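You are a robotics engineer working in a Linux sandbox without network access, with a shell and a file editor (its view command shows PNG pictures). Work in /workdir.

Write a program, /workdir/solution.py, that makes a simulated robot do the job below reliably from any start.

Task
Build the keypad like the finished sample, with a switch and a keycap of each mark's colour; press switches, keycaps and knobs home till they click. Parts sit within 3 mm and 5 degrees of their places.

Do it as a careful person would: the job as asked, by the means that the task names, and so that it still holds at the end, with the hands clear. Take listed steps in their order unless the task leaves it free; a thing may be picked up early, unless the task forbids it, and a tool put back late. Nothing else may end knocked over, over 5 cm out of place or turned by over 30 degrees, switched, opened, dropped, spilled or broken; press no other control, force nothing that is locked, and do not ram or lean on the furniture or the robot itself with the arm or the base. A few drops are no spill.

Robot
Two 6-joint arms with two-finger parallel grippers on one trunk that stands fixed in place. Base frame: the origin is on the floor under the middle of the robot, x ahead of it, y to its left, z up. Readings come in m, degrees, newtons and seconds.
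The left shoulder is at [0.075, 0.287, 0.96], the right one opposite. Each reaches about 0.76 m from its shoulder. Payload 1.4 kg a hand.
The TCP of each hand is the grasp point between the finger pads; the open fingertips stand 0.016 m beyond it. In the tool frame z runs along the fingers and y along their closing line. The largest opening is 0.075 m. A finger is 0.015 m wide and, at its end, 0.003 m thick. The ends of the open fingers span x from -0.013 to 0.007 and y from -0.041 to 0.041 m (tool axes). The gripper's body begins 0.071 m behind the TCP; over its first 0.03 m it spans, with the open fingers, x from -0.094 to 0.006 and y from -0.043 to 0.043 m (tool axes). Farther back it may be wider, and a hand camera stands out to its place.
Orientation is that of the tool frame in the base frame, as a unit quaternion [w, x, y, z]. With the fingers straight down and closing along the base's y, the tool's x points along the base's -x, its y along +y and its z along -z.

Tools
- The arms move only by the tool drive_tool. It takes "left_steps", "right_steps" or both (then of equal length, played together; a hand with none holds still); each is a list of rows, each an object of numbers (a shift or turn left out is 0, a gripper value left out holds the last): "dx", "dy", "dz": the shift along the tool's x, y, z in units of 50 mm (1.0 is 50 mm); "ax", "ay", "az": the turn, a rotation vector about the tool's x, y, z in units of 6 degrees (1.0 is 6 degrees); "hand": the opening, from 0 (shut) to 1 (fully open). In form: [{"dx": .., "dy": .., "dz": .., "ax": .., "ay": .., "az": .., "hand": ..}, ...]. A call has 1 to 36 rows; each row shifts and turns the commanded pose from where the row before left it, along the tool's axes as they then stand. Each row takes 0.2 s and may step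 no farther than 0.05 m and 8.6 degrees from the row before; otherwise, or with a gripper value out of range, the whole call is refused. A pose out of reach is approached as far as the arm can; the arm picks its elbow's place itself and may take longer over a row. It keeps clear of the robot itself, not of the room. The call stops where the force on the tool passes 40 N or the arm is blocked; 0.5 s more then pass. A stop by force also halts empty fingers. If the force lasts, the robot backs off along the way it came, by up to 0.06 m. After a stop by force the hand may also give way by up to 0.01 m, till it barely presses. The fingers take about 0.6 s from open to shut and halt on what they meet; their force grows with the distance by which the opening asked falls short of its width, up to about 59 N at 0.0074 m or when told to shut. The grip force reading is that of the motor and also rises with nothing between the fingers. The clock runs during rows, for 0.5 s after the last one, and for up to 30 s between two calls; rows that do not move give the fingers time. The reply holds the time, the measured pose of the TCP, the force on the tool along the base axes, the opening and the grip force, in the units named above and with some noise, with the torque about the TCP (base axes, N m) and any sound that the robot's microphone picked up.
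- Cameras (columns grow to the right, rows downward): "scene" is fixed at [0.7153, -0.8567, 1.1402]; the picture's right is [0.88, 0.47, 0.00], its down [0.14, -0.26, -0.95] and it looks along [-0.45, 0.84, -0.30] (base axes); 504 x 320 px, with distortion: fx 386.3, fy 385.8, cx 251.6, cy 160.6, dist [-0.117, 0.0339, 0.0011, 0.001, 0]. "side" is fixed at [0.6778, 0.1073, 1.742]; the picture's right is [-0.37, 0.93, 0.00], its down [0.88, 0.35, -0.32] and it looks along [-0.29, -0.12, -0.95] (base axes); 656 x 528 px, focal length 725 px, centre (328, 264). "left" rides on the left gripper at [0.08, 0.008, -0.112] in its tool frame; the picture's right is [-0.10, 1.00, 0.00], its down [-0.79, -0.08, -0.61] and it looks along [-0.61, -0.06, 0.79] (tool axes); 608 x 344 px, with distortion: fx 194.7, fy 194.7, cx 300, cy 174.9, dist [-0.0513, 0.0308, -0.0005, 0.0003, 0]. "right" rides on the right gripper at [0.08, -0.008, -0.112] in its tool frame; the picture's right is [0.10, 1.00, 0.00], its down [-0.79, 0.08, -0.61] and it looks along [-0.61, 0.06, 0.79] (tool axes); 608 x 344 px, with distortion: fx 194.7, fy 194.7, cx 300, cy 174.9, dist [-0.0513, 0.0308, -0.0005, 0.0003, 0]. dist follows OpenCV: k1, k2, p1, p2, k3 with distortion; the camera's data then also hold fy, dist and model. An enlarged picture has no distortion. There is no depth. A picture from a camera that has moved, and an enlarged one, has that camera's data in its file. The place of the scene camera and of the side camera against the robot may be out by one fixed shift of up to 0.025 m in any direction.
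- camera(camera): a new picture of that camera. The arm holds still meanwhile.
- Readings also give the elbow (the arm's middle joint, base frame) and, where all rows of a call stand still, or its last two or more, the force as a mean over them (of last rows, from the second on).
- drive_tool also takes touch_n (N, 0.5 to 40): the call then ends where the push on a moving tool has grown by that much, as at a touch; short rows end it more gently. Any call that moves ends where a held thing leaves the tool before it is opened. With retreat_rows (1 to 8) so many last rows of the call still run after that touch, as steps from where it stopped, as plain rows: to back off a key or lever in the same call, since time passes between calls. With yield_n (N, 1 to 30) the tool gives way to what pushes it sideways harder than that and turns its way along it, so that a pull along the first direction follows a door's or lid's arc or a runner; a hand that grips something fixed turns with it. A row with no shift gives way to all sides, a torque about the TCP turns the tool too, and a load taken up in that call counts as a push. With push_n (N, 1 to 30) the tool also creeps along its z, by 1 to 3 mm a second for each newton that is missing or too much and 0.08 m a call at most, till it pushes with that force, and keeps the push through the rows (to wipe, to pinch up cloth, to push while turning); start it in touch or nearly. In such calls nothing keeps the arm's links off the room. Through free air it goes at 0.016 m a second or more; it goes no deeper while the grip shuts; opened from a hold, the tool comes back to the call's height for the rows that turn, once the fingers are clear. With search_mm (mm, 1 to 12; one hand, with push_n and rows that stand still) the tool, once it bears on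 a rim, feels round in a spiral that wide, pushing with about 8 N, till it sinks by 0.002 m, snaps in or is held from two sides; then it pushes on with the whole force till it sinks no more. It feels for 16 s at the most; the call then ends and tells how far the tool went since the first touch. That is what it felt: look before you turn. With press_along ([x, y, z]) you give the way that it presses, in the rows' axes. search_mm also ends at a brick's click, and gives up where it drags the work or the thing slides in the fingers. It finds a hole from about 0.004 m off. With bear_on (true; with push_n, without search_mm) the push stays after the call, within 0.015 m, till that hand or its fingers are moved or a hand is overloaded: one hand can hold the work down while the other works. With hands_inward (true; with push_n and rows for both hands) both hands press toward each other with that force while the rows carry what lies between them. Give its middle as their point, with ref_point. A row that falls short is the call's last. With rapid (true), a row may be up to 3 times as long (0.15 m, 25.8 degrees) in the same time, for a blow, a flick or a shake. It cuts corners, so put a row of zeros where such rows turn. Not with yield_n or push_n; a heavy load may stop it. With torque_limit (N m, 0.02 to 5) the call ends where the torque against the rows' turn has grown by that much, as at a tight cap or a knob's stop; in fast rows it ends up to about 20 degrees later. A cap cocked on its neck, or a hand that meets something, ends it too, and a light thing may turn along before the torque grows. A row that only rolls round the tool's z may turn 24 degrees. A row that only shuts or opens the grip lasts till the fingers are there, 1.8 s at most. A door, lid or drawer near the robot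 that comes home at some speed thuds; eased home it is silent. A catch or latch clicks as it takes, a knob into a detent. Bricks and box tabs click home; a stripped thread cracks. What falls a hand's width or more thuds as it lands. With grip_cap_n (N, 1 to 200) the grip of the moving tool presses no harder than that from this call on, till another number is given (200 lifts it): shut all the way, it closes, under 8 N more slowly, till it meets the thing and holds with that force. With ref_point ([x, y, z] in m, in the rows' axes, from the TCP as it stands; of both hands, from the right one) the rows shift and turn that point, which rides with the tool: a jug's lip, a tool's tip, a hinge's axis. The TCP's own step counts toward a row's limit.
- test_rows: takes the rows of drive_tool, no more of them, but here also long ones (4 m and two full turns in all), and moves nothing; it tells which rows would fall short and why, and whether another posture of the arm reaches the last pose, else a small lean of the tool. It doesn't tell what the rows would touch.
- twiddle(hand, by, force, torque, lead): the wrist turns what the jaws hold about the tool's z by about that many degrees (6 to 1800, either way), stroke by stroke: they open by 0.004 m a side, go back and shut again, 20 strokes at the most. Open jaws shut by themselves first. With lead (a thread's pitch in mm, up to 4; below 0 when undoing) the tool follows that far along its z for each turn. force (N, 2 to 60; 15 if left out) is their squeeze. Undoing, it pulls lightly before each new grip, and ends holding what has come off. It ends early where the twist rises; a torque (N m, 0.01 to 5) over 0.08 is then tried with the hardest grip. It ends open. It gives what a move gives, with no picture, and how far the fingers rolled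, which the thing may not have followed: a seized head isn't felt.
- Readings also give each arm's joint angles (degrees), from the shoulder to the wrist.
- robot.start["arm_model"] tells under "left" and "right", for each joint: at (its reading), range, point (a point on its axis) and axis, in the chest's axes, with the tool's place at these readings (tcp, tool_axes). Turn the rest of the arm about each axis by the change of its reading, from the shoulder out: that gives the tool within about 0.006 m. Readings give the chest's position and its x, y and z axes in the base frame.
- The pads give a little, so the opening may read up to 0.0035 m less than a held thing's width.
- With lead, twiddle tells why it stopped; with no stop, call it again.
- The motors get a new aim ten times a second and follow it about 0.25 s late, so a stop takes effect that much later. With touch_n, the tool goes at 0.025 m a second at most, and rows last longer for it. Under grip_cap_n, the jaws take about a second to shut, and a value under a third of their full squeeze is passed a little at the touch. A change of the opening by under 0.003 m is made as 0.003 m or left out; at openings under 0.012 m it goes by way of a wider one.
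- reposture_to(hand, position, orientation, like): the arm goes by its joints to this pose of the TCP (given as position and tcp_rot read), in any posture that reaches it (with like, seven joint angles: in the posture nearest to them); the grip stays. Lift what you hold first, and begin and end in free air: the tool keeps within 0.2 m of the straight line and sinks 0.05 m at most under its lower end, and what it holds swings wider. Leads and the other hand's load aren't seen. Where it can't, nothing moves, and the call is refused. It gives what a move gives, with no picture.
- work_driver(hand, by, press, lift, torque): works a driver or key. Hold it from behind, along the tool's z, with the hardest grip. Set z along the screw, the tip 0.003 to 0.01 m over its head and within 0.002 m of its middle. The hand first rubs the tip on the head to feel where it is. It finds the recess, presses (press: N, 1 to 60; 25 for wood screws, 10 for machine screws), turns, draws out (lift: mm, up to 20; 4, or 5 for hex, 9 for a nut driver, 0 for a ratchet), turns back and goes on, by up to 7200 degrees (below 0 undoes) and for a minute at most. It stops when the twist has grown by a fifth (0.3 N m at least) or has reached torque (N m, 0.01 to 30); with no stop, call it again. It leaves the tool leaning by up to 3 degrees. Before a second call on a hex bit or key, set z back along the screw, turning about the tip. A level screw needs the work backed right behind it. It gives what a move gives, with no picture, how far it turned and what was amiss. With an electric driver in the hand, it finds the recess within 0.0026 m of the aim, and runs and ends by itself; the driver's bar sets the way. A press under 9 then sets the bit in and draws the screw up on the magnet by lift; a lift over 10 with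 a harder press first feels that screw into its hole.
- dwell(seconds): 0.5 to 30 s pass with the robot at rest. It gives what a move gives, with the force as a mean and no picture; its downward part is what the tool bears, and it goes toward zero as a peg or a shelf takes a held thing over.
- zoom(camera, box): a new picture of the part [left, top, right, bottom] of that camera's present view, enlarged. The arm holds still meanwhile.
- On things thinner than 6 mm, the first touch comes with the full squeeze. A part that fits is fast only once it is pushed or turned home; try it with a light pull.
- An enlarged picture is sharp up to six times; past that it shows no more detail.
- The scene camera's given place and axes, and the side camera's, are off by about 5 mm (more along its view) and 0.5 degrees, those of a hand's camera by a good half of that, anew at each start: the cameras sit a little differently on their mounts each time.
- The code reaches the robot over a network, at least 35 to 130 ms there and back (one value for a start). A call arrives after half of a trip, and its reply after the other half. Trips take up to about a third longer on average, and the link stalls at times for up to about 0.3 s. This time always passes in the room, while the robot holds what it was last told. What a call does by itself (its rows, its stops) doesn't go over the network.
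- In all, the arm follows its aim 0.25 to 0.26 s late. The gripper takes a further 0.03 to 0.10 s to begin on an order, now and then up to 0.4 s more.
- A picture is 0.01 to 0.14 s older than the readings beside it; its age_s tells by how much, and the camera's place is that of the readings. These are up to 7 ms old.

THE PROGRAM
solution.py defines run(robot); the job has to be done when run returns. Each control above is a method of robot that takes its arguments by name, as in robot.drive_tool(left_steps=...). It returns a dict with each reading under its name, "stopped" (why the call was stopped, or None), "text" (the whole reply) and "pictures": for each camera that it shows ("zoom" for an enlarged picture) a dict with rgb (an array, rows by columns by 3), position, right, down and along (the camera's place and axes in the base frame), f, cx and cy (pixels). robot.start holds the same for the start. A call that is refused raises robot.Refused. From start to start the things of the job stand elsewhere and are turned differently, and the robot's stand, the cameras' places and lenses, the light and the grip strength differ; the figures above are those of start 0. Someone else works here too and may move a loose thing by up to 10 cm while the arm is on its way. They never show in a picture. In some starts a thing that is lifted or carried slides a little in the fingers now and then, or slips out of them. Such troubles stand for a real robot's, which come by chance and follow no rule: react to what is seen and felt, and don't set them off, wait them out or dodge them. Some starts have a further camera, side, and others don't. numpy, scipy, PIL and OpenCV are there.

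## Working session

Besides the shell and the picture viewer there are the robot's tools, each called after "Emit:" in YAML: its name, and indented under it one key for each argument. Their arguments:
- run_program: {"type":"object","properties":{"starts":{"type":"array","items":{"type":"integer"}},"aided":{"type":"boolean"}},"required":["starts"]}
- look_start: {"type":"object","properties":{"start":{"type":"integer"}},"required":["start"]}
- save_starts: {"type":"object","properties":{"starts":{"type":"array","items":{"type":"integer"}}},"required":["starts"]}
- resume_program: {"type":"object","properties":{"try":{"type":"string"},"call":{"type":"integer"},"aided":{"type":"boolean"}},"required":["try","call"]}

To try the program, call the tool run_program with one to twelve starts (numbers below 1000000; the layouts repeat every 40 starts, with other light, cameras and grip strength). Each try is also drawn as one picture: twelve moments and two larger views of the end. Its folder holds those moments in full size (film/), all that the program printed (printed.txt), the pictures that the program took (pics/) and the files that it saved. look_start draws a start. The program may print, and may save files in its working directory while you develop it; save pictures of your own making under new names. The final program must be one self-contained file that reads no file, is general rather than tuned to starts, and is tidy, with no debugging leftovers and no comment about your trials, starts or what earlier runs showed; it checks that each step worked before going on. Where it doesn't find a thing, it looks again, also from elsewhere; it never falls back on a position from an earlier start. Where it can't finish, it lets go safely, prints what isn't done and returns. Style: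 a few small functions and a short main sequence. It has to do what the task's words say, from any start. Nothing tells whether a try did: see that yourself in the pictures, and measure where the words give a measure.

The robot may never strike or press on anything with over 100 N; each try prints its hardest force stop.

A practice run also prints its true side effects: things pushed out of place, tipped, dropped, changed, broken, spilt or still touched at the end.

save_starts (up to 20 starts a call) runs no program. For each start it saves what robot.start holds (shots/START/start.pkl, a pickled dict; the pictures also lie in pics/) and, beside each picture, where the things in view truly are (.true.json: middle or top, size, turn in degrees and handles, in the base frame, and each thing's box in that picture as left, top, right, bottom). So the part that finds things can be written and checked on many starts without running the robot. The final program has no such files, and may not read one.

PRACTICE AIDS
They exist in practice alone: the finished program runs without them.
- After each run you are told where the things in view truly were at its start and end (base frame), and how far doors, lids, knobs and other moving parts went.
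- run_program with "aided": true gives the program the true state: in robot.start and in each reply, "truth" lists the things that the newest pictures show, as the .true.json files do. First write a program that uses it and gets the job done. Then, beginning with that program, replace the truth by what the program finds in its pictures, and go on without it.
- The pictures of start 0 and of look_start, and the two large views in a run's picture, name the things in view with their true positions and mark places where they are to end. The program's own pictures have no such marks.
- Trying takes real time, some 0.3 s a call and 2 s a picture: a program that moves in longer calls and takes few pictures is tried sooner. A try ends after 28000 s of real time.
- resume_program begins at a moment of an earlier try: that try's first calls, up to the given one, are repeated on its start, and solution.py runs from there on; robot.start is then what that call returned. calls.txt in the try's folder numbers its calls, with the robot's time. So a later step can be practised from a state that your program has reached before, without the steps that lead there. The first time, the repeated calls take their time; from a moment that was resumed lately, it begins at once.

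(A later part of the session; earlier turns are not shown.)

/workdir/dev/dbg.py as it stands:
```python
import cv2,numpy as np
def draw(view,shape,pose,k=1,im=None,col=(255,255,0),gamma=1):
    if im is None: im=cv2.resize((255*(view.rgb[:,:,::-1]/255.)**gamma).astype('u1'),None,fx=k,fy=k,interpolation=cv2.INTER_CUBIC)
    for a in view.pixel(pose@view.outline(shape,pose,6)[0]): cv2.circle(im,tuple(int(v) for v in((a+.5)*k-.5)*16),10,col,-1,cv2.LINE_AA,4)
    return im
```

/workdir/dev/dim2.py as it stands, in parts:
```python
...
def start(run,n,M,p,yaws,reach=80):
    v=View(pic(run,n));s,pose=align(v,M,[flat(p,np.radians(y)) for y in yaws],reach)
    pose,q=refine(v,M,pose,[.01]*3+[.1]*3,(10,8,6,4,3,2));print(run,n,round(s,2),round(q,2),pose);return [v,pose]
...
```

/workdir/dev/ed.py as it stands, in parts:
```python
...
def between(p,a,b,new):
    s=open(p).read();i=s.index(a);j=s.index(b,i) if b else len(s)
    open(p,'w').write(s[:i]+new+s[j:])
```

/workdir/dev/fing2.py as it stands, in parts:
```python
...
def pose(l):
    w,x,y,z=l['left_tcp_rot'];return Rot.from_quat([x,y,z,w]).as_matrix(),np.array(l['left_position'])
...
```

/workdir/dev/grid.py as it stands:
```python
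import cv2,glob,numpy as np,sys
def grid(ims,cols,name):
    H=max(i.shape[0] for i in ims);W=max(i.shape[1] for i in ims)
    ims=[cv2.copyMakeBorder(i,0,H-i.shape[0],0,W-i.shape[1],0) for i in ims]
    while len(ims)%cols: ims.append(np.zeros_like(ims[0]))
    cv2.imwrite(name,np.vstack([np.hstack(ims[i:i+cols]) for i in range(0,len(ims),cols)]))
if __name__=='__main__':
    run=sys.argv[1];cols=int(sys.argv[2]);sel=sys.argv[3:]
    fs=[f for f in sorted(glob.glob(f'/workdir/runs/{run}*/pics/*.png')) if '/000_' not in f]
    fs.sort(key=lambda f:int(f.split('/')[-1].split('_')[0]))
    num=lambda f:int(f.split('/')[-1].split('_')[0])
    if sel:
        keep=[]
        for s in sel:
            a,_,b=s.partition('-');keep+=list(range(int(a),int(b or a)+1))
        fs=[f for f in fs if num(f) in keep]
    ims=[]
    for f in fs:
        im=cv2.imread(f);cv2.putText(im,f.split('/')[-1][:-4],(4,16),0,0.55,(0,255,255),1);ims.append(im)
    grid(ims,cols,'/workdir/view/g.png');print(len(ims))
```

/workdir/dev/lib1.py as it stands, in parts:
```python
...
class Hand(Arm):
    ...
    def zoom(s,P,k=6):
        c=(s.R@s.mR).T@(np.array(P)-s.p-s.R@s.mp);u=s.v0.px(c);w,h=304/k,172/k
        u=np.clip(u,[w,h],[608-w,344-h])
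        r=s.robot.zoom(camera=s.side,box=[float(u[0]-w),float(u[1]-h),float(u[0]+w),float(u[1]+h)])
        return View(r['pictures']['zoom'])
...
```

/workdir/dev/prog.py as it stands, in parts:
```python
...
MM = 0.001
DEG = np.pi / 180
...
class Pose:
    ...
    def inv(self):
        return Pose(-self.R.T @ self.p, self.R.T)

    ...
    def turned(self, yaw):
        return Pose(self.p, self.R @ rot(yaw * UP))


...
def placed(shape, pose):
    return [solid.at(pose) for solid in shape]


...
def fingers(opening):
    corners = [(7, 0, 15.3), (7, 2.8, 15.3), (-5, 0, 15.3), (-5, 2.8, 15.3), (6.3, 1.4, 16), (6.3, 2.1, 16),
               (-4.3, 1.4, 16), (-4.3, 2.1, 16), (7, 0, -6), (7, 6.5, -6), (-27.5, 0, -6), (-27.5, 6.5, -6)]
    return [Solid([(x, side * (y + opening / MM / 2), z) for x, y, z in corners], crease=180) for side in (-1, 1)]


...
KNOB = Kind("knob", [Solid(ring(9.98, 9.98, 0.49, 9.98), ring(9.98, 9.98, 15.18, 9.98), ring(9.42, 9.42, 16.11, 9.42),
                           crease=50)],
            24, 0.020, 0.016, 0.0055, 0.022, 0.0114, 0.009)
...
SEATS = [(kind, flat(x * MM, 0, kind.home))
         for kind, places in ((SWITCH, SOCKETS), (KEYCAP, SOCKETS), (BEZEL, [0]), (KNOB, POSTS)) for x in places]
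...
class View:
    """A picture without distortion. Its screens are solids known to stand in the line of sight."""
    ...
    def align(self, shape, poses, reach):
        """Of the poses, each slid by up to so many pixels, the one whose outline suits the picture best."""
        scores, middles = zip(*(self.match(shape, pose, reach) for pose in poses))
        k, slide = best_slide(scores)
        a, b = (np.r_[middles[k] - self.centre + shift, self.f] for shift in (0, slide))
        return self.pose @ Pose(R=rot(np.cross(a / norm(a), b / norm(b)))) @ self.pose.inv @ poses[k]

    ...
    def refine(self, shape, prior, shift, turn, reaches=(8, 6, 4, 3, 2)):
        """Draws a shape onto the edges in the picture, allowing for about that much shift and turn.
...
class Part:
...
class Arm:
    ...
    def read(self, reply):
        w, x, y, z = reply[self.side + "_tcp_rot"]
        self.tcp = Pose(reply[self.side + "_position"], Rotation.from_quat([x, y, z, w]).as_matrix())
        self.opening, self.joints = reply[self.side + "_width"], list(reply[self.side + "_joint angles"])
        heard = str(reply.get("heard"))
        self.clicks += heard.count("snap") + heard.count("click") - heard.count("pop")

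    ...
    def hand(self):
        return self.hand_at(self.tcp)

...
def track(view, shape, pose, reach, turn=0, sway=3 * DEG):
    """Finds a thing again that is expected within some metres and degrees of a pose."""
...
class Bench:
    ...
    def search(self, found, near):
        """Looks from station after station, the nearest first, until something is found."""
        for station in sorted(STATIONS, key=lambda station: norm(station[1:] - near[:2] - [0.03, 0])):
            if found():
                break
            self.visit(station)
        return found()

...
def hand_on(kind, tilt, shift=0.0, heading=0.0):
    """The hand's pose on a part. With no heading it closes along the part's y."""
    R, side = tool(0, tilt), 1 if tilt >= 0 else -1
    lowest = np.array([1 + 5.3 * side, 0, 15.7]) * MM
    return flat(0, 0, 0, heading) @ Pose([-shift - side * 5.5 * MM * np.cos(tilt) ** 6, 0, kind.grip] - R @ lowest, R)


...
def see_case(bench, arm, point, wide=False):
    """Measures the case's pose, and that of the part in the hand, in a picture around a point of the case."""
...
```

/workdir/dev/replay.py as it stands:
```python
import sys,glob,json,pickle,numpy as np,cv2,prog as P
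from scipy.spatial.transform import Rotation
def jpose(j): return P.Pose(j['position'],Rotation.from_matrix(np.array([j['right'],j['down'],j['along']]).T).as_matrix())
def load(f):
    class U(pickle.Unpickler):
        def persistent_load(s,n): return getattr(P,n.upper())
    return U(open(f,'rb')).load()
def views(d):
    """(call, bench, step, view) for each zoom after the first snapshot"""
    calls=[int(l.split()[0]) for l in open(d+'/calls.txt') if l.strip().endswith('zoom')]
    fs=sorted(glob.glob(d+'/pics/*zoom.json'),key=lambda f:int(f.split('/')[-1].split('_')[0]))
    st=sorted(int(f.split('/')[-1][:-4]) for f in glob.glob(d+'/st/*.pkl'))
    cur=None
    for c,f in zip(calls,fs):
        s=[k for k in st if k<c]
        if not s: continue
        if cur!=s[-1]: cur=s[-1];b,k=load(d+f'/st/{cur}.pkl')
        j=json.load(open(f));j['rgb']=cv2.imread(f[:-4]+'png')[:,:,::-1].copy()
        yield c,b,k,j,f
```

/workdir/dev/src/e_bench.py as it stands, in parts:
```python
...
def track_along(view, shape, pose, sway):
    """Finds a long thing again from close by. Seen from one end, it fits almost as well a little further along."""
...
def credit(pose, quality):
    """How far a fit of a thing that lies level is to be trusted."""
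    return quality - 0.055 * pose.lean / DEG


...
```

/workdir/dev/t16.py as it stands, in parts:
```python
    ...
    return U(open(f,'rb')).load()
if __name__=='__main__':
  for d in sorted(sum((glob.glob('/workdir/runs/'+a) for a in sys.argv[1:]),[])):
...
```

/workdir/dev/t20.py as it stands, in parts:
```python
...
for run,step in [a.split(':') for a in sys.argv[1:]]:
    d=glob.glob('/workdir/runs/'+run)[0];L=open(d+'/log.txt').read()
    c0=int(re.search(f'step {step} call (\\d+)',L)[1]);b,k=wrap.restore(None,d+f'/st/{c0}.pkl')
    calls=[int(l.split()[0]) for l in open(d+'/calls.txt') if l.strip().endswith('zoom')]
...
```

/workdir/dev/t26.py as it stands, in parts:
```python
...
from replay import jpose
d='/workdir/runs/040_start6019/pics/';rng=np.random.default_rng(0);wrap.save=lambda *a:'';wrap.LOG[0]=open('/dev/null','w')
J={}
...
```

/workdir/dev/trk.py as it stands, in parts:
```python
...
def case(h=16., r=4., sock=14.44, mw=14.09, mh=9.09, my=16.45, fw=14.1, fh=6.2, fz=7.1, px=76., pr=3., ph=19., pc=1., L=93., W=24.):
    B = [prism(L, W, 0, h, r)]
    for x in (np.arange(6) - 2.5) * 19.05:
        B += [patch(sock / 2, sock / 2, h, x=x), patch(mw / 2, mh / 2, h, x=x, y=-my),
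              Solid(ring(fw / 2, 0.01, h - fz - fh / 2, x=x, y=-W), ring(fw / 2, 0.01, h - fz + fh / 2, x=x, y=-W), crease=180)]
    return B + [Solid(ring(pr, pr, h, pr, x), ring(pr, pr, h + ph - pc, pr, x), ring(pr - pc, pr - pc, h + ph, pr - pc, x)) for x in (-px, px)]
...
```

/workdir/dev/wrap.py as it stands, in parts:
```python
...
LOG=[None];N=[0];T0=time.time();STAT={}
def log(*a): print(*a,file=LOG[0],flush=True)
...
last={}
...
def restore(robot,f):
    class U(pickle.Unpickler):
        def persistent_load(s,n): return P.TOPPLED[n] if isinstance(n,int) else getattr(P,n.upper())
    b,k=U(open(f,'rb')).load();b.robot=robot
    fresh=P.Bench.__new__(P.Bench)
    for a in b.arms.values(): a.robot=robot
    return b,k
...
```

```bash
cd /workdir/dev; cat > t27.py <<'EOF'
import sys,json,cv2,numpy as np,glob,pickle,re,os,copy
import wrap,prog as P
from replay import jpose
wrap.save=lambda *a:'';wrap.LOG[0]=open('/dev/null','w')
def series(d):
    L=open(d+'/log.txt').read()
    calls=[int(l.split()[0]) for l in open(d+'/calls.txt') if l.strip().endswith('zoom')]
    fs=sorted(glob.glob(d+'/pics/*zoom.json'),key=lambda f:int(f.split('/')[-1].split('_')[0]))
    for step in (13,14):
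        m=re.search(f'step {step} call (\\d+)',L)
        if not m: continue
        c0=int(m[1]);seg=L[m.start()+5:].split('####')[0]
        if ' W case' not in seg: continue
        pl=re.findall(r'knob (left|right) cost \S+ +tilt (\d+)',seg[:seg.index(' W case')]);side,tilt=pl[-1]
        b,k=wrap.restore(None,d+f'/st/{c0}.pkl');f0=b.arms[side].lens['f'];out=[]
        for c,f in zip(calls,fs):
            if c<=c0: continue
            j=json.load(open(f));z=j['f']/f0
            if out and abs(z-4)>.15: break
            if out or abs(z-1.78)<.05: j['file']=f[:-4]+'png';out.append(j)
        n=seg[seg.index(' W case'):].split('press 9')[0].split('heard')[0].split('!!')[0].count('rel <')
        yield step,d+f'/st/{c0}.pkl',side,int(tilt),out[:n]
def play(step,st,side,tilt,js):
    b,k=wrap.restore(None,st);arm=b.arms[side];o=[];t=P.SEATS[step][1]
    def view(j):
        if 'rgb' not in j: j['rgb']=cv2.imread(j['file'])[:,:,::-1].copy()
        arm.tcp=jpose(j)@arm.mount.inv;return P.View(j,arm.hand@arm.mount,P.placed(P.fingers(.0187),arm.hand))
    v=view(js[1]);g=v.align(P.KNOB.shape,[arm.hand@P.hand_on(P.KNOB,tilt*P.DEG).inv],25)
    g=arm.hand@P.Pose((arm.hand.inv@g).p,P.hand_on(P.KNOB,tilt*P.DEG).inv.R)
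    arm.held=arm.gripped=arm.hand.inv@v.refine(P.KNOB.shape,g,.004,.7*P.DEG,(6,4,3,2))[0];arm.holding=P.Part(P.KNOB,'brass',P.Pose(),1)
    for i,j in enumerate(js):
        arm.look=lambda *a:view(j);wrap.last['target']=t
        v=P.see_case(b,arm,t.p,wide=i==0);r=(b.case@t).inv@arm.hand@arm.held
        if 0<i<7: o.append('(%.1f,%.1f,%.1f)'%tuple(r.p*1000))
    return f'lean{b.case.lean/P.DEG:.1f} '+''.join(o)
if __name__=='__main__':
  base=P.track_along
  def free(view,shape,pose,sway):
    fit,q=base(view,shape,pose,sway);f2,q2=view.refine(shape,fit,.01,np.array([1.5,1.5,3])*P.DEG)
    return (f2,q2) if q2>q+.03 else (fit,q)
  for d in sorted(glob.glob('/workdir/runs/03[5-9]*')+glob.glob('/workdir/runs/042*')):
    for s in series(d):
        if len(s[-1])<5: continue
        print(d[14:],s[0],s[2],s[3])
        for name,f in (('old',lambda v,sh,p,sw:P.track(v,sh,p,.005,sway=sw)),('along',base),('free',free)):
            P.track_along=f
            try: print('  ',name.ljust(6),play(*s),flush=True)
            except P.Setback as e: print('  ',name,e)
EOF
timeout 570 python3 t27.py
```

```text
035_start3016 14 right 0Traceback (most recent call last):
  File "/workdir/dev/t27.py", line 47, in <module>
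    try: print('  ',name.ljust(6),play(*s),flush=True)
                                  ~~~~^^^^
  File "/workdir/dev/t27.py", line 28, in play
    v=view(js[1]);g=v.align(P.KNOB.shape,[arm.hand@P.hand_on(P.KNOB,tilt*P.DEG).inv],25)
  File "/workdir/dev/t27.py", line 27, in view
    arm.tcp=jpose(j)@arm.mount.inv;return P.View(j,arm.hand@arm.mount,P.placed(P.fingers(.0187),arm.hand))
                                                   ^^^^^^^^
  File "/workdir/dev/prog.py", line 620, in hand
    return self.hand_at(self.tcp)
           ~~~~~~~~~~~~^^^^^^^^^^
  File "/workdir/dev/prog.py", line 613, in hand_at
    return Pose(tcp.p, rot(self.swing(tcp) @ self.skew) @ tcp.R)
                           ~~~~~~~~~~~~~~~~^~~~~~~~~~~
ValueError: matmul: Input operand 1 does not have enough dimensions (has 0, gufunc core with signature (n?,k),(k,m?)->(n?,m?) requires 1)
```

```bash
cd /workdir/dev; sed -i 's/^    b,k=wrap.restore(None,st);arm=b.arms\[side\];o=\[\];t=P.SEATS\[step\]\[1\]/&\n    if isinstance(arm.skew,P.Pose): arm.skew=P.rotvec(arm.skew.R);arm.skews=[P.rotvec(s.R) if isinstance(s,P.Pose) else s for s in arm.skews]\n    b.fitted=[P.SEATS[[i for i,(k2,s2) in enumerate(P.SEATS) if k2 is k1 and P.apart(s1,s2)<.001][0]] for k1,s1 in b.fitted]/' t27.py; timeout 570 python3 t27.py 2>&1 | cut -c1-150
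```

```text
035_start3016 14 right 0
Traceback (most recent call last):
  File "/workdir/dev/t27.py", line 49, in <module>
    try: print('  ',name.ljust(6),play(*s),flush=True)
                                  ~~~~^^^^
  File "/workdir/dev/t27.py", line 25, in play
    if isinstance(arm.skew,P.Pose): arm.skew=P.rotvec(arm.skew.R);arm.skews=[P.rotvec(s.R) if isinstance(s,P.Pose) else s for s in arm.skews]
                                                                                                                                   ^^^^^^^^^
AttributeError: 'Arm' object has no attribute 'skews'. Did you mean: 'skew'?
```

```bash
cd /workdir/dev; sed -i 's/arm.skews=\[P.rotvec(s.R) if isinstance(s,P.Pose) else s for s in arm.skews\]/arm.skews=[arm.skew]*2/' t27.py; timeout 570 python3 t27.py 2>&1 | cut -c1-150
```

```text
035_start3016 14 right 0
   old    lean0.5 (0.3,0.8,21.6)(-2.1,-1.2,17.6)(-1.5,3.4,9.4)(-1.4,3.5,9.5)(-1.5,0.4,9.4)(-1.6,0.5,9.3)
   along  lean0.5 (0.3,0.8,21.6)(-2.1,-1.2,17.6)(-1.5,3.4,9.4)(-1.4,3.5,9.5)(-1.5,0.4,9.4)(-1.6,0.5,9.3)
   free   lean2.7 (1.1,1.5,21.6)(-1.5,-0.5,17.6)(-1.1,3.8,9.3)(-1.1,3.9,9.4)(-1.2,0.8,9.3)(-1.2,0.9,9.4)
036_start2020 13 left 8
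   old    lean0.2 (0.6,-4.2,21.8)(1.4,0.0,17.1)(-1.8,0.2,10.9)(-1.8,0.2,10.9)(-2.1,0.6,11.0)(-2.2,0.6,11.0)
   along  lean0.2 (0.6,-4.2,21.8)(1.4,0.0,17.1)(-1.8,0.2,10.9)(-1.8,0.2,10.9)(-2.1,0.6,11.0)(-2.2,0.6,11.0)
   free   lean3.3 (0.2,-3.1,20.6)(1.1,0.9,16.0)(-1.8,0.9,9.7)(-1.8,0.9,9.8)(-2.1,1.2,9.8)(-2.2,1.2,9.8)
037_start4026 14 right 0
   old    lean0.1 (2.3,-1.8,22.9)(0.9,-1.5,16.9)(-1.6,-0.4,9.0)(-1.6,-0.4,9.1)(0.3,0.4,7.4)
   along  lean0.1 (2.3,-1.8,22.9)(0.9,-1.5,16.9)(-1.6,-0.4,9.0)(-1.6,-0.4,9.1)(0.3,0.4,7.4)
   free   lean2.0 (1.6,-1.0,22.9)(0.3,-0.1,17.3)(-1.9,0.6,9.5)(-2.0,0.5,9.5)(0.0,0.5,7.8)
038_start4029 13 left 0
   old    lean0.2 (0.3,-1.2,22.7)(-1.0,0.0,15.8)(-1.0,1.5,8.7)(-1.0,1.5,8.7)(-1.5,2.0,8.8)(-1.5,2.0,8.8)
   along  lean0.2 (0.3,-1.2,22.7)(-1.0,0.0,15.8)(-1.0,1.5,8.7)(-1.0,1.5,8.7)(-1.5,2.0,8.8)(-1.5,2.0,8.8)
   free   lean0.2 (0.3,-1.2,22.7)(-1.0,0.0,15.8)(-1.0,1.5,8.7)(-1.0,1.5,8.7)(-1.5,2.0,8.8)(-1.5,2.0,8.8)
038_start4035 13 right 0
   old    lean0.2 (1.2,-4.1,19.9)(2.6,-3.6,9.2)(0.8,1.2,6.9)(0.8,1.2,7.4)(0.9,1.1,7.7)(0.6,0.9,8.1)
   along  lean0.2 (1.2,-4.1,19.9)(2.6,-3.6,9.2)(0.8,1.2,6.9)(0.8,1.2,7.4)(0.9,1.1,7.7)(0.6,0.9,8.1)
   free   lean1.9 (0.8,-4.1,19.2)(2.5,-3.4,8.6)(0.8,1.6,6.3)(0.7,1.6,6.9)(0.8,1.5,7.2)(0.3,1.2,7.9)
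038_start4038 13 right 0
   old    lean0.0 (-0.9,-2.9,24.1)(0.5,-1.7,16.1)(-0.4,-1.1,8.1)(-0.5,-1.1,8.1)(-0.5,-1.5,8.2)(-0.7,-1.3,8.2)
   along  lean0.0 (-5.0,-3.8,26.2)(-0.3,-3.1,18.6)(-0.3,-1.1,8.0)(-0.5,-1.1,8.1)(-0.5,-1.5,8.3)(-0.7,-1.3,8.3)
   free   lean0.0 (-0.8,-2.8,24.0)(0.4,-1.7,16.2)(-0.4,-1.1,8.2)(-0.5,-1.1,8.2)(-0.5,-1.5,8.2)(-0.7,-1.3,8.3)
042_start6019 14 left 24
   old    lean1.4 (-10.9,-0.5,25.4)(-9.5,-0.9,16.6)(-10.0,0.9,11.5)(-10.0,0.9,11.6)(-6.2,-1.1,11.7)(-4.4,-1.0,11.7)
   along  lean1.4 (-6.3,-0.5,25.4)(-4.9,-0.9,16.6)(-5.4,0.9,11.5)(-5.4,0.9,11.5)(-4.5,-1.0,11.7)(-4.4,-1.0,11.7)
   free   lean2.4 (-6.3,-0.4,25.4)(-4.9,-0.8,16.6)(-5.5,0.9,11.5)(-5.6,1.2,11.7)(-5.1,-0.5,12.1)(-5.1,-0.5,12.2)
```

```bash
cd /workdir/dev; cat > t28.py <<'EOF'
from t27 import *
from dbg import draw
from grid import grid
ims=[];base=P.track_along
def spy(view,shape,pose,sway):
    fit,q=base(view,shape,pose,sway)
    if spy.n==0:
        fits=[view.refine(shape,fit@P.Pose((x*.001,0,0)),.01,np.array([sway,sway,3*P.DEG])) for x in range(-10,11,2)]
        u={}
        for f,q2 in fits: u[round((fit.inv@f).p[0]*1000)]=(f,q2)
        print({k:round(v[1],2) for k,v in sorted(u.items())})
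        sc=view.screens;view.screens=sc[:2]
        for k,(f,q2) in sorted(u.items(),key=lambda kv:-kv[1][1])[:2]:
            im=draw(view,shape,f,k=1.5,col=(255,0,0))[:,150:760];cv2.putText(im,f'{k} {q2:.2f}',(4,20),0,.7,(0,255,255),2);ims.append(im)
        if len(u)<2: ims.append(ims[-1]*0)
        view.screens=sc
    spy.n+=1;return fit,q
P.track_along=spy
for d in ('038_start4038','042_start6019','038_start4035'):
    for s in series('/workdir/runs/'+d):
        if len(s[-1])>=5: spy.n=0;print(d,play(*s))
grid([ims[i] for i in (0,2,4,1,3,5)],3,'/workdir/view/g.png')
EOF
python3 t28.py
```

```text
{-10: 0.39, -8: 0.46, -6: 0.41, -4: 0.58, 0: 0.5, 1: 0.45, 5: 0.43, 8: 0.37, 10: 0.34}
038_start4038 lean0.0 (-5.0,-3.8,26.2)(-0.3,-3.1,18.6)(-0.3,-1.1,8.0)(-0.5,-1.1,8.1)(-0.5,-1.5,8.3)(-0.7,-1.3,8.3)
{-10: 0.77, -8: 0.77, -5: 0.79, 0: 0.9, 1: 0.84, 5: 0.81, 8: 0.78, 10: 0.76}
042_start6019 lean1.4 (-6.3,-0.5,25.4)(-4.9,-0.9,16.6)(-5.4,0.9,11.5)(-5.4,0.9,11.5)(-4.5,-1.0,11.7)(-4.4,-1.0,11.7)
{-10: 0.51, -7: 0.55, -4: 0.62, -3: 0.62, 0: 0.74, 3: 0.64, 4: 0.61, 8: 0.57}
038_start4035 lean0.2 (1.2,-4.1,19.9)(2.6,-3.6,9.2)(0.8,1.2,6.9)(0.8,1.2,7.4)(0.9,1.1,7.7)(0.6,0.9,8.1)
```

View /workdir/view/g.png

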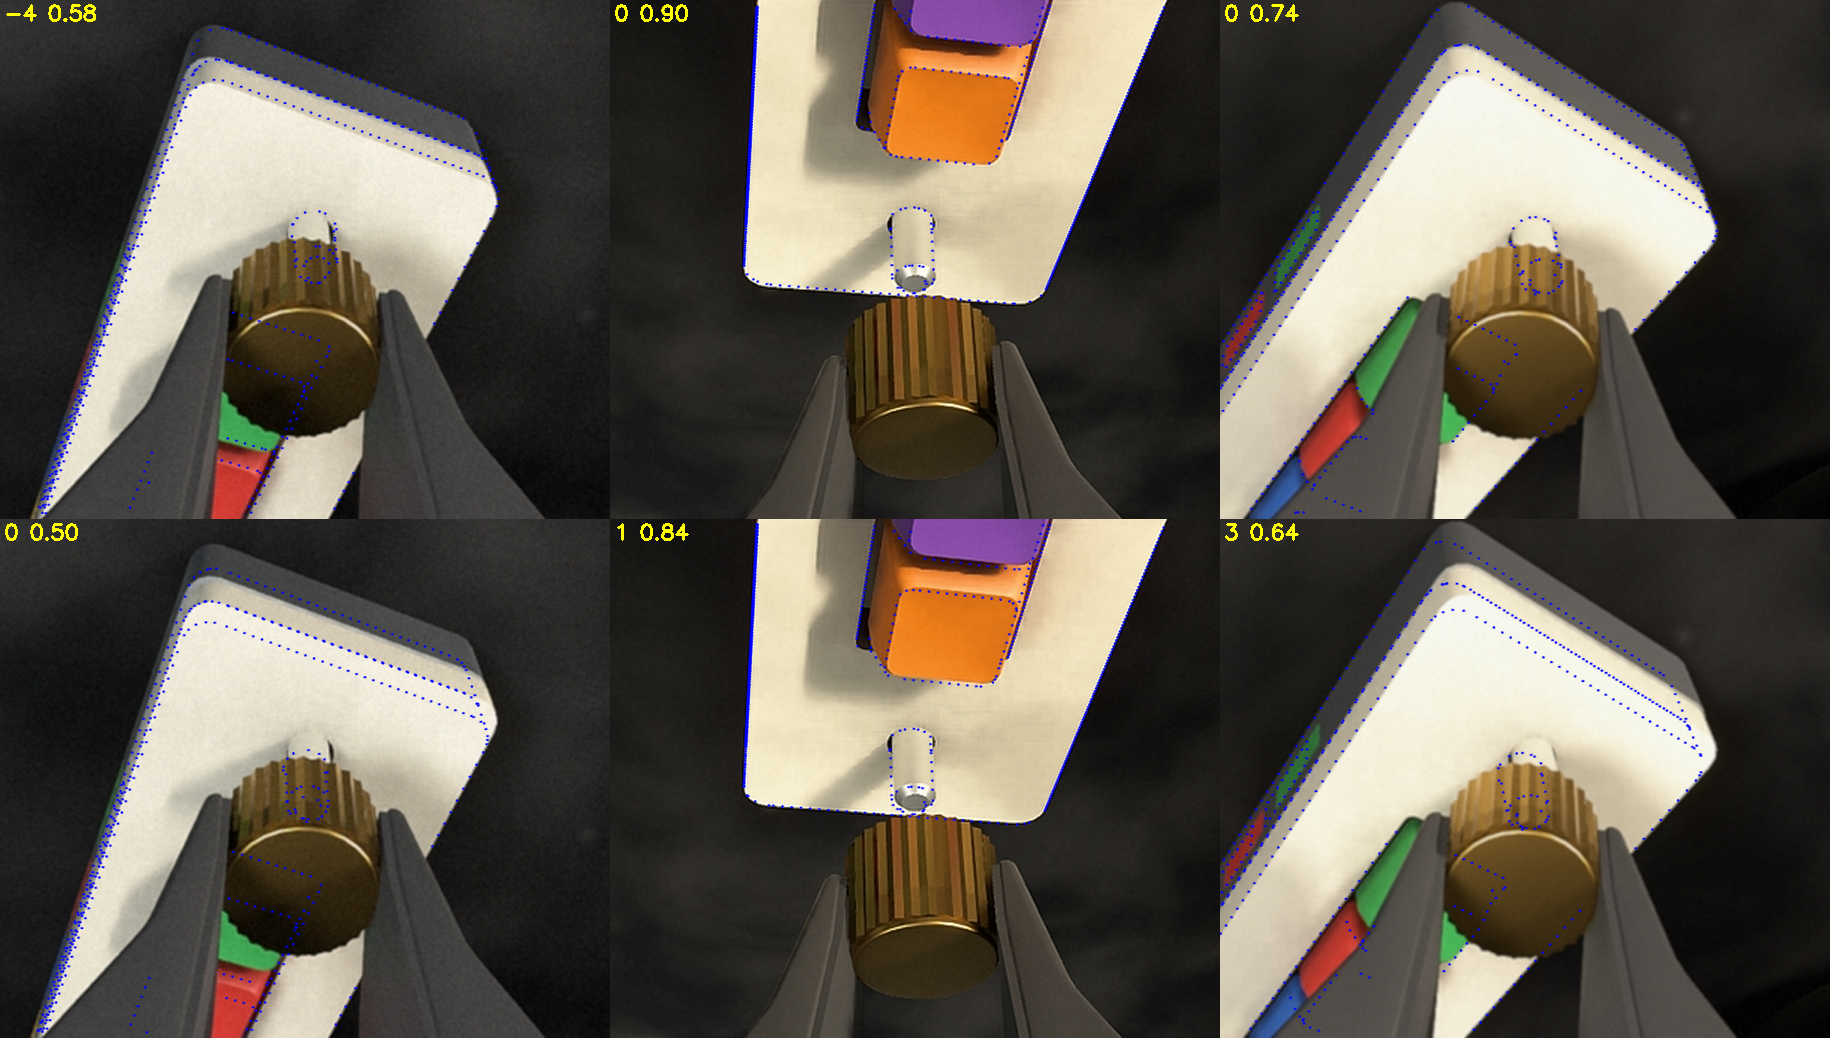

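```bash
cd /workdir/dev; python3 - <<'EOF'
from ed import *
between('src/e_bench.py',"def track_along(","def credit(",'''def track_along(view, shape, pose, sway):
    """Finds a long thing again from close by. Seen from one end, it fits almost as well a little further along."""
    first, _ = track(view, shape, pose, 0.005, sway=sway)
    fits = [view.refine(shape, Pose(first @ (x * MM, 0, 0), pose.R).turned((pose.inv @ first).yaw), 0.01,
                        np.array([sway, sway, 3 * DEG])) for x in (0, -4, 4, -8, 8)]
    return max(fits, key=lambda fit: fit[1] + 0.04 * (fit is fits[0]))


''')
EOF
sh mk.sh; sed -i "s/,('free',free)//; s/if len(s\[-1\])<5: continue/if len(s[-1])<3: continue/" t27.py; timeout 580 python3 t27.py 2>&1 | python3 -c "
import sys,re
L=sys.stdin.read().split('\n');n=0
for i in range(0,len(L)-2,3):
    a,b=([float(x) for x in re.findall(r'-?\d+\.\d',l)] for l in L[i+1:i+3]);n+=1
    if len(a)!=len(b) or max(abs(x-y) for x,y in zip(a,b))>0.7: print(*[l[:140] for l in L[i:i+3]],sep='\n')
print(n)"
```

```text
036_start2020 14 left 0
   old    lean0.0 (-1.2,-0.1,23.9)(1.5,-0.4,18.6)
   along  lean0.0 (-3.6,-0.1,23.8)(-0.9,-0.4,18.6)Traceback (most recent call last):
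  File "<string>", line 6, in <module>
    if len(a)!=len(b) or max(abs(x-y) for x,y in zip(a,b))>0.7: print(*[l[:140] for l in L[i:i+3]],sep='\n')
                         ~~~^^^^^^^^^^^^^^^^^^^^^^^^^^^^^^
ValueError: max() iterable argument is empty
```

```bash
cd /workdir/dev; ls; cat t26.py; echo ------; cat t27.py
```

```text
__pycache__
an1.py
an2.py
an3.py
arm.py
dbg.py
dim2.py
dim3.py
dim4.py
dims.py
e1.py
e10.py
e11.py
e12.py
e13.py
e14.py
e15.py
e16.py
e17.py
e18.py
e19.py
e2.py
e3.py
e4.py
e5.py
e6.py
e7.py
e8.py
e9.py
ed.py
fing.py
fing2.py
fit0.py
grid.py
h1.pkl
h2.pkl
k1.py
k2.py
kin.py
lay.py
lib0.py
lib1.py
lint.py
maps.py
mk.sh
prog.py
prog_026.py
prog_029.py
prog_033.py
prog_037.py
prog_039.py
reach.py
reach2.py
replay.py
samples.pkl
samples2.pkl
sheet.py
sheet2.py
show.py
slabs.pkl
spot1.py
src
src_023
src_029
src_030
src_033
src_036
src_037
src_039
sv.py
sv2.py
t1.py
t10.py
t11.py
t12.py
t13.py
t14.py
t15.py
t16.py
t17.py
t18.py
t19.py
t2.py
t20.py
t21.py
t22.py
t23.py
t24.py
t25.py
t26.py
t27.py
t28.py
t3.py
t4.py
t5.py
t6.py
t7.py
t8.py
t9.py
trk.py
vis0.py
wrap.py
import sys,json,cv2,numpy as np,glob,pickle,re
import wrap,prog as P
from replay import jpose
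d='/workdir/runs/040_start6019/pics/';rng=np.random.default_rng(0);wrap.save=lambda *a:'';wrap.LOG[0]=open('/dev/null','w')
J={}
for n in (581,583,585,587):
    j=J[n]=json.load(open(d+f'{n}_zoom.json'));j['rgb']=cv2.imread(d+f'{n}_zoom.png')[:,:,::-1].copy()
for trial in range(14):
    b,k=wrap.restore(None,'/workdir/runs/042_start6019/st/504.pkl');arm=b.arms['left']
    e=rng.normal(size=2)*1.5*P.DEG;arm.skew=arm.skew+np.r_[e,0];arm.skews=[arm.skew]*5
    b.case=P.flat(*(np.array([.519,.12,.754])+rng.normal(size=3)*.005),-np.pi/2+rng.normal()*.02);o=[]
    for n,j in J.items():
        hand=arm.hand_at(jpose(j)@arm.mount.inv);v=P.View(j,hand@arm.mount,P.placed(P.fingers(.0187),hand))
        if n==581: arm.held=arm.gripped=P.hand_on(P.KNOB,24*P.DEG).inv;arm.holding=P.Part(P.KNOB,'brass',P.Pose(),1)
        arm.tcp=jpose(j)@arm.mount.inv;arm.look=lambda *a:v;wrap.last['target']=t=P.SEATS[14][1]
        P.see_case(b,arm,t.p,wide=n==581);r=(b.case@t).inv@arm.hand@arm.held
        o.append(f"{r.p*1000} q{max(f[2] for f in v.fits[-6 if n==581 else -3:]):.2f}")
    print(np.degrees(e),np.degrees(P.rotvec(r.R))[:2],*o)
------
import sys,json,cv2,numpy as np,glob,pickle,re,os,copy
import wrap,prog as P
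from replay import jpose
wrap.save=lambda *a:'';wrap.LOG[0]=open('/dev/null','w')
def series(d):
    L=open(d+'/log.txt').read()
    calls=[int(l.split()[0]) for l in open(d+'/calls.txt') if l.strip().endswith('zoom')]
    fs=sorted(glob.glob(d+'/pics/*zoom.json'),key=lambda f:int(f.split('/')[-1].split('_')[0]))
    for step in (13,14):
        m=re.search(f'step {step} call (\\d+)',L)
        if not m: continue
        c0=int(m[1]);seg=L[m.start()+5:].split('####')[0]
        if ' W case' not in seg: continue
        pl=re.findall(r'knob (left|right) cost \S+ +tilt (\d+)',seg[:seg.index(' W case')]);side,tilt=pl[-1]
        b,k=wrap.restore(None,d+f'/st/{c0}.pkl');f0=b.arms[side].lens['f'];out=[]
        for c,f in zip(calls,fs):
            if c<=c0: continue
            j=json.load(open(f));z=j['f']/f0
            if out and abs(z-4)>.15: break
            if out or abs(z-1.78)<.05: j['file']=f[:-4]+'png';out.append(j)
        n=seg[seg.index(' W case'):].split('press 9')[0].split('heard')[0].split('!!')[0].count('rel <')
        yield step,d+f'/st/{c0}.pkl',side,int(tilt),out[:n]
def play(step,st,side,tilt,js):
    b,k=wrap.restore(None,st);arm=b.arms[side];o=[];t=P.SEATS[step][1]
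    if isinstance(arm.skew,P.Pose): arm.skew=P.rotvec(arm.skew.R);arm.skews=[arm.skew]*2
    b.fitted=[P.SEATS[[i for i,(k2,s2) in enumerate(P.SEATS) if k2 is k1 and P.apart(s1,s2)<.001][0]] for k1,s1 in b.fitted]
    def view(j):
        if 'rgb' not in j: j['rgb']=cv2.imread(j['file'])[:,:,::-1].copy()
        arm.tcp=jpose(j)@arm.mount.inv;return P.View(j,arm.hand@arm.mount,P.placed(P.fingers(.0187),arm.hand))
    v=view(js[1]);g=v.align(P.KNOB.shape,[arm.hand@P.hand_on(P.KNOB,tilt*P.DEG).inv],25)
    g=arm.hand@P.Pose((arm.hand.inv@g).p,P.hand_on(P.KNOB,tilt*P.DEG).inv.R)
    arm.held=arm.gripped=arm.hand.inv@v.refine(P.KNOB.shape,g,.004,.7*P.DEG,(6,4,3,2))[0];arm.holding=P.Part(P.KNOB,'brass',P.Pose(),1)
    for i,j in enumerate(js):
        arm.look=lambda *a:view(j);wrap.last['target']=t
        v=P.see_case(b,arm,t.p,wide=i==0);r=(b.case@t).inv@arm.hand@arm.held
        if 0<i<7: o.append('(%.1f,%.1f,%.1f)'%tuple(r.p*1000))
    return f'lean{b.case.lean/P.DEG:.1f} '+''.join(o)
if __name__=='__main__':
  base=P.track_along
  def free(view,shape,pose,sway):
    fit,q=base(view,shape,pose,sway);f2,q2=view.refine(shape,fit,.01,np.array([1.5,1.5,3])*P.DEG)
    return (f2,q2) if q2>q+.03 else (fit,q)
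  for d in sorted(glob.glob('/workdir/runs/03[5-9]*')+glob.glob('/workdir/runs/042*')):
    for s in series(d):
        if len(s[-1])<3: continue
        print(d[14:],s[0],s[2],s[3])
        for name,f in (('old',lambda v,sh,p,sw:P.track(v,sh,p,.005,sway=sw)),('along',base)):
            P.track_along=f
            try: print('  ',name.ljust(6),play(*s),flush=True)
            except P.Setback as e: print('  ',name,e)
```

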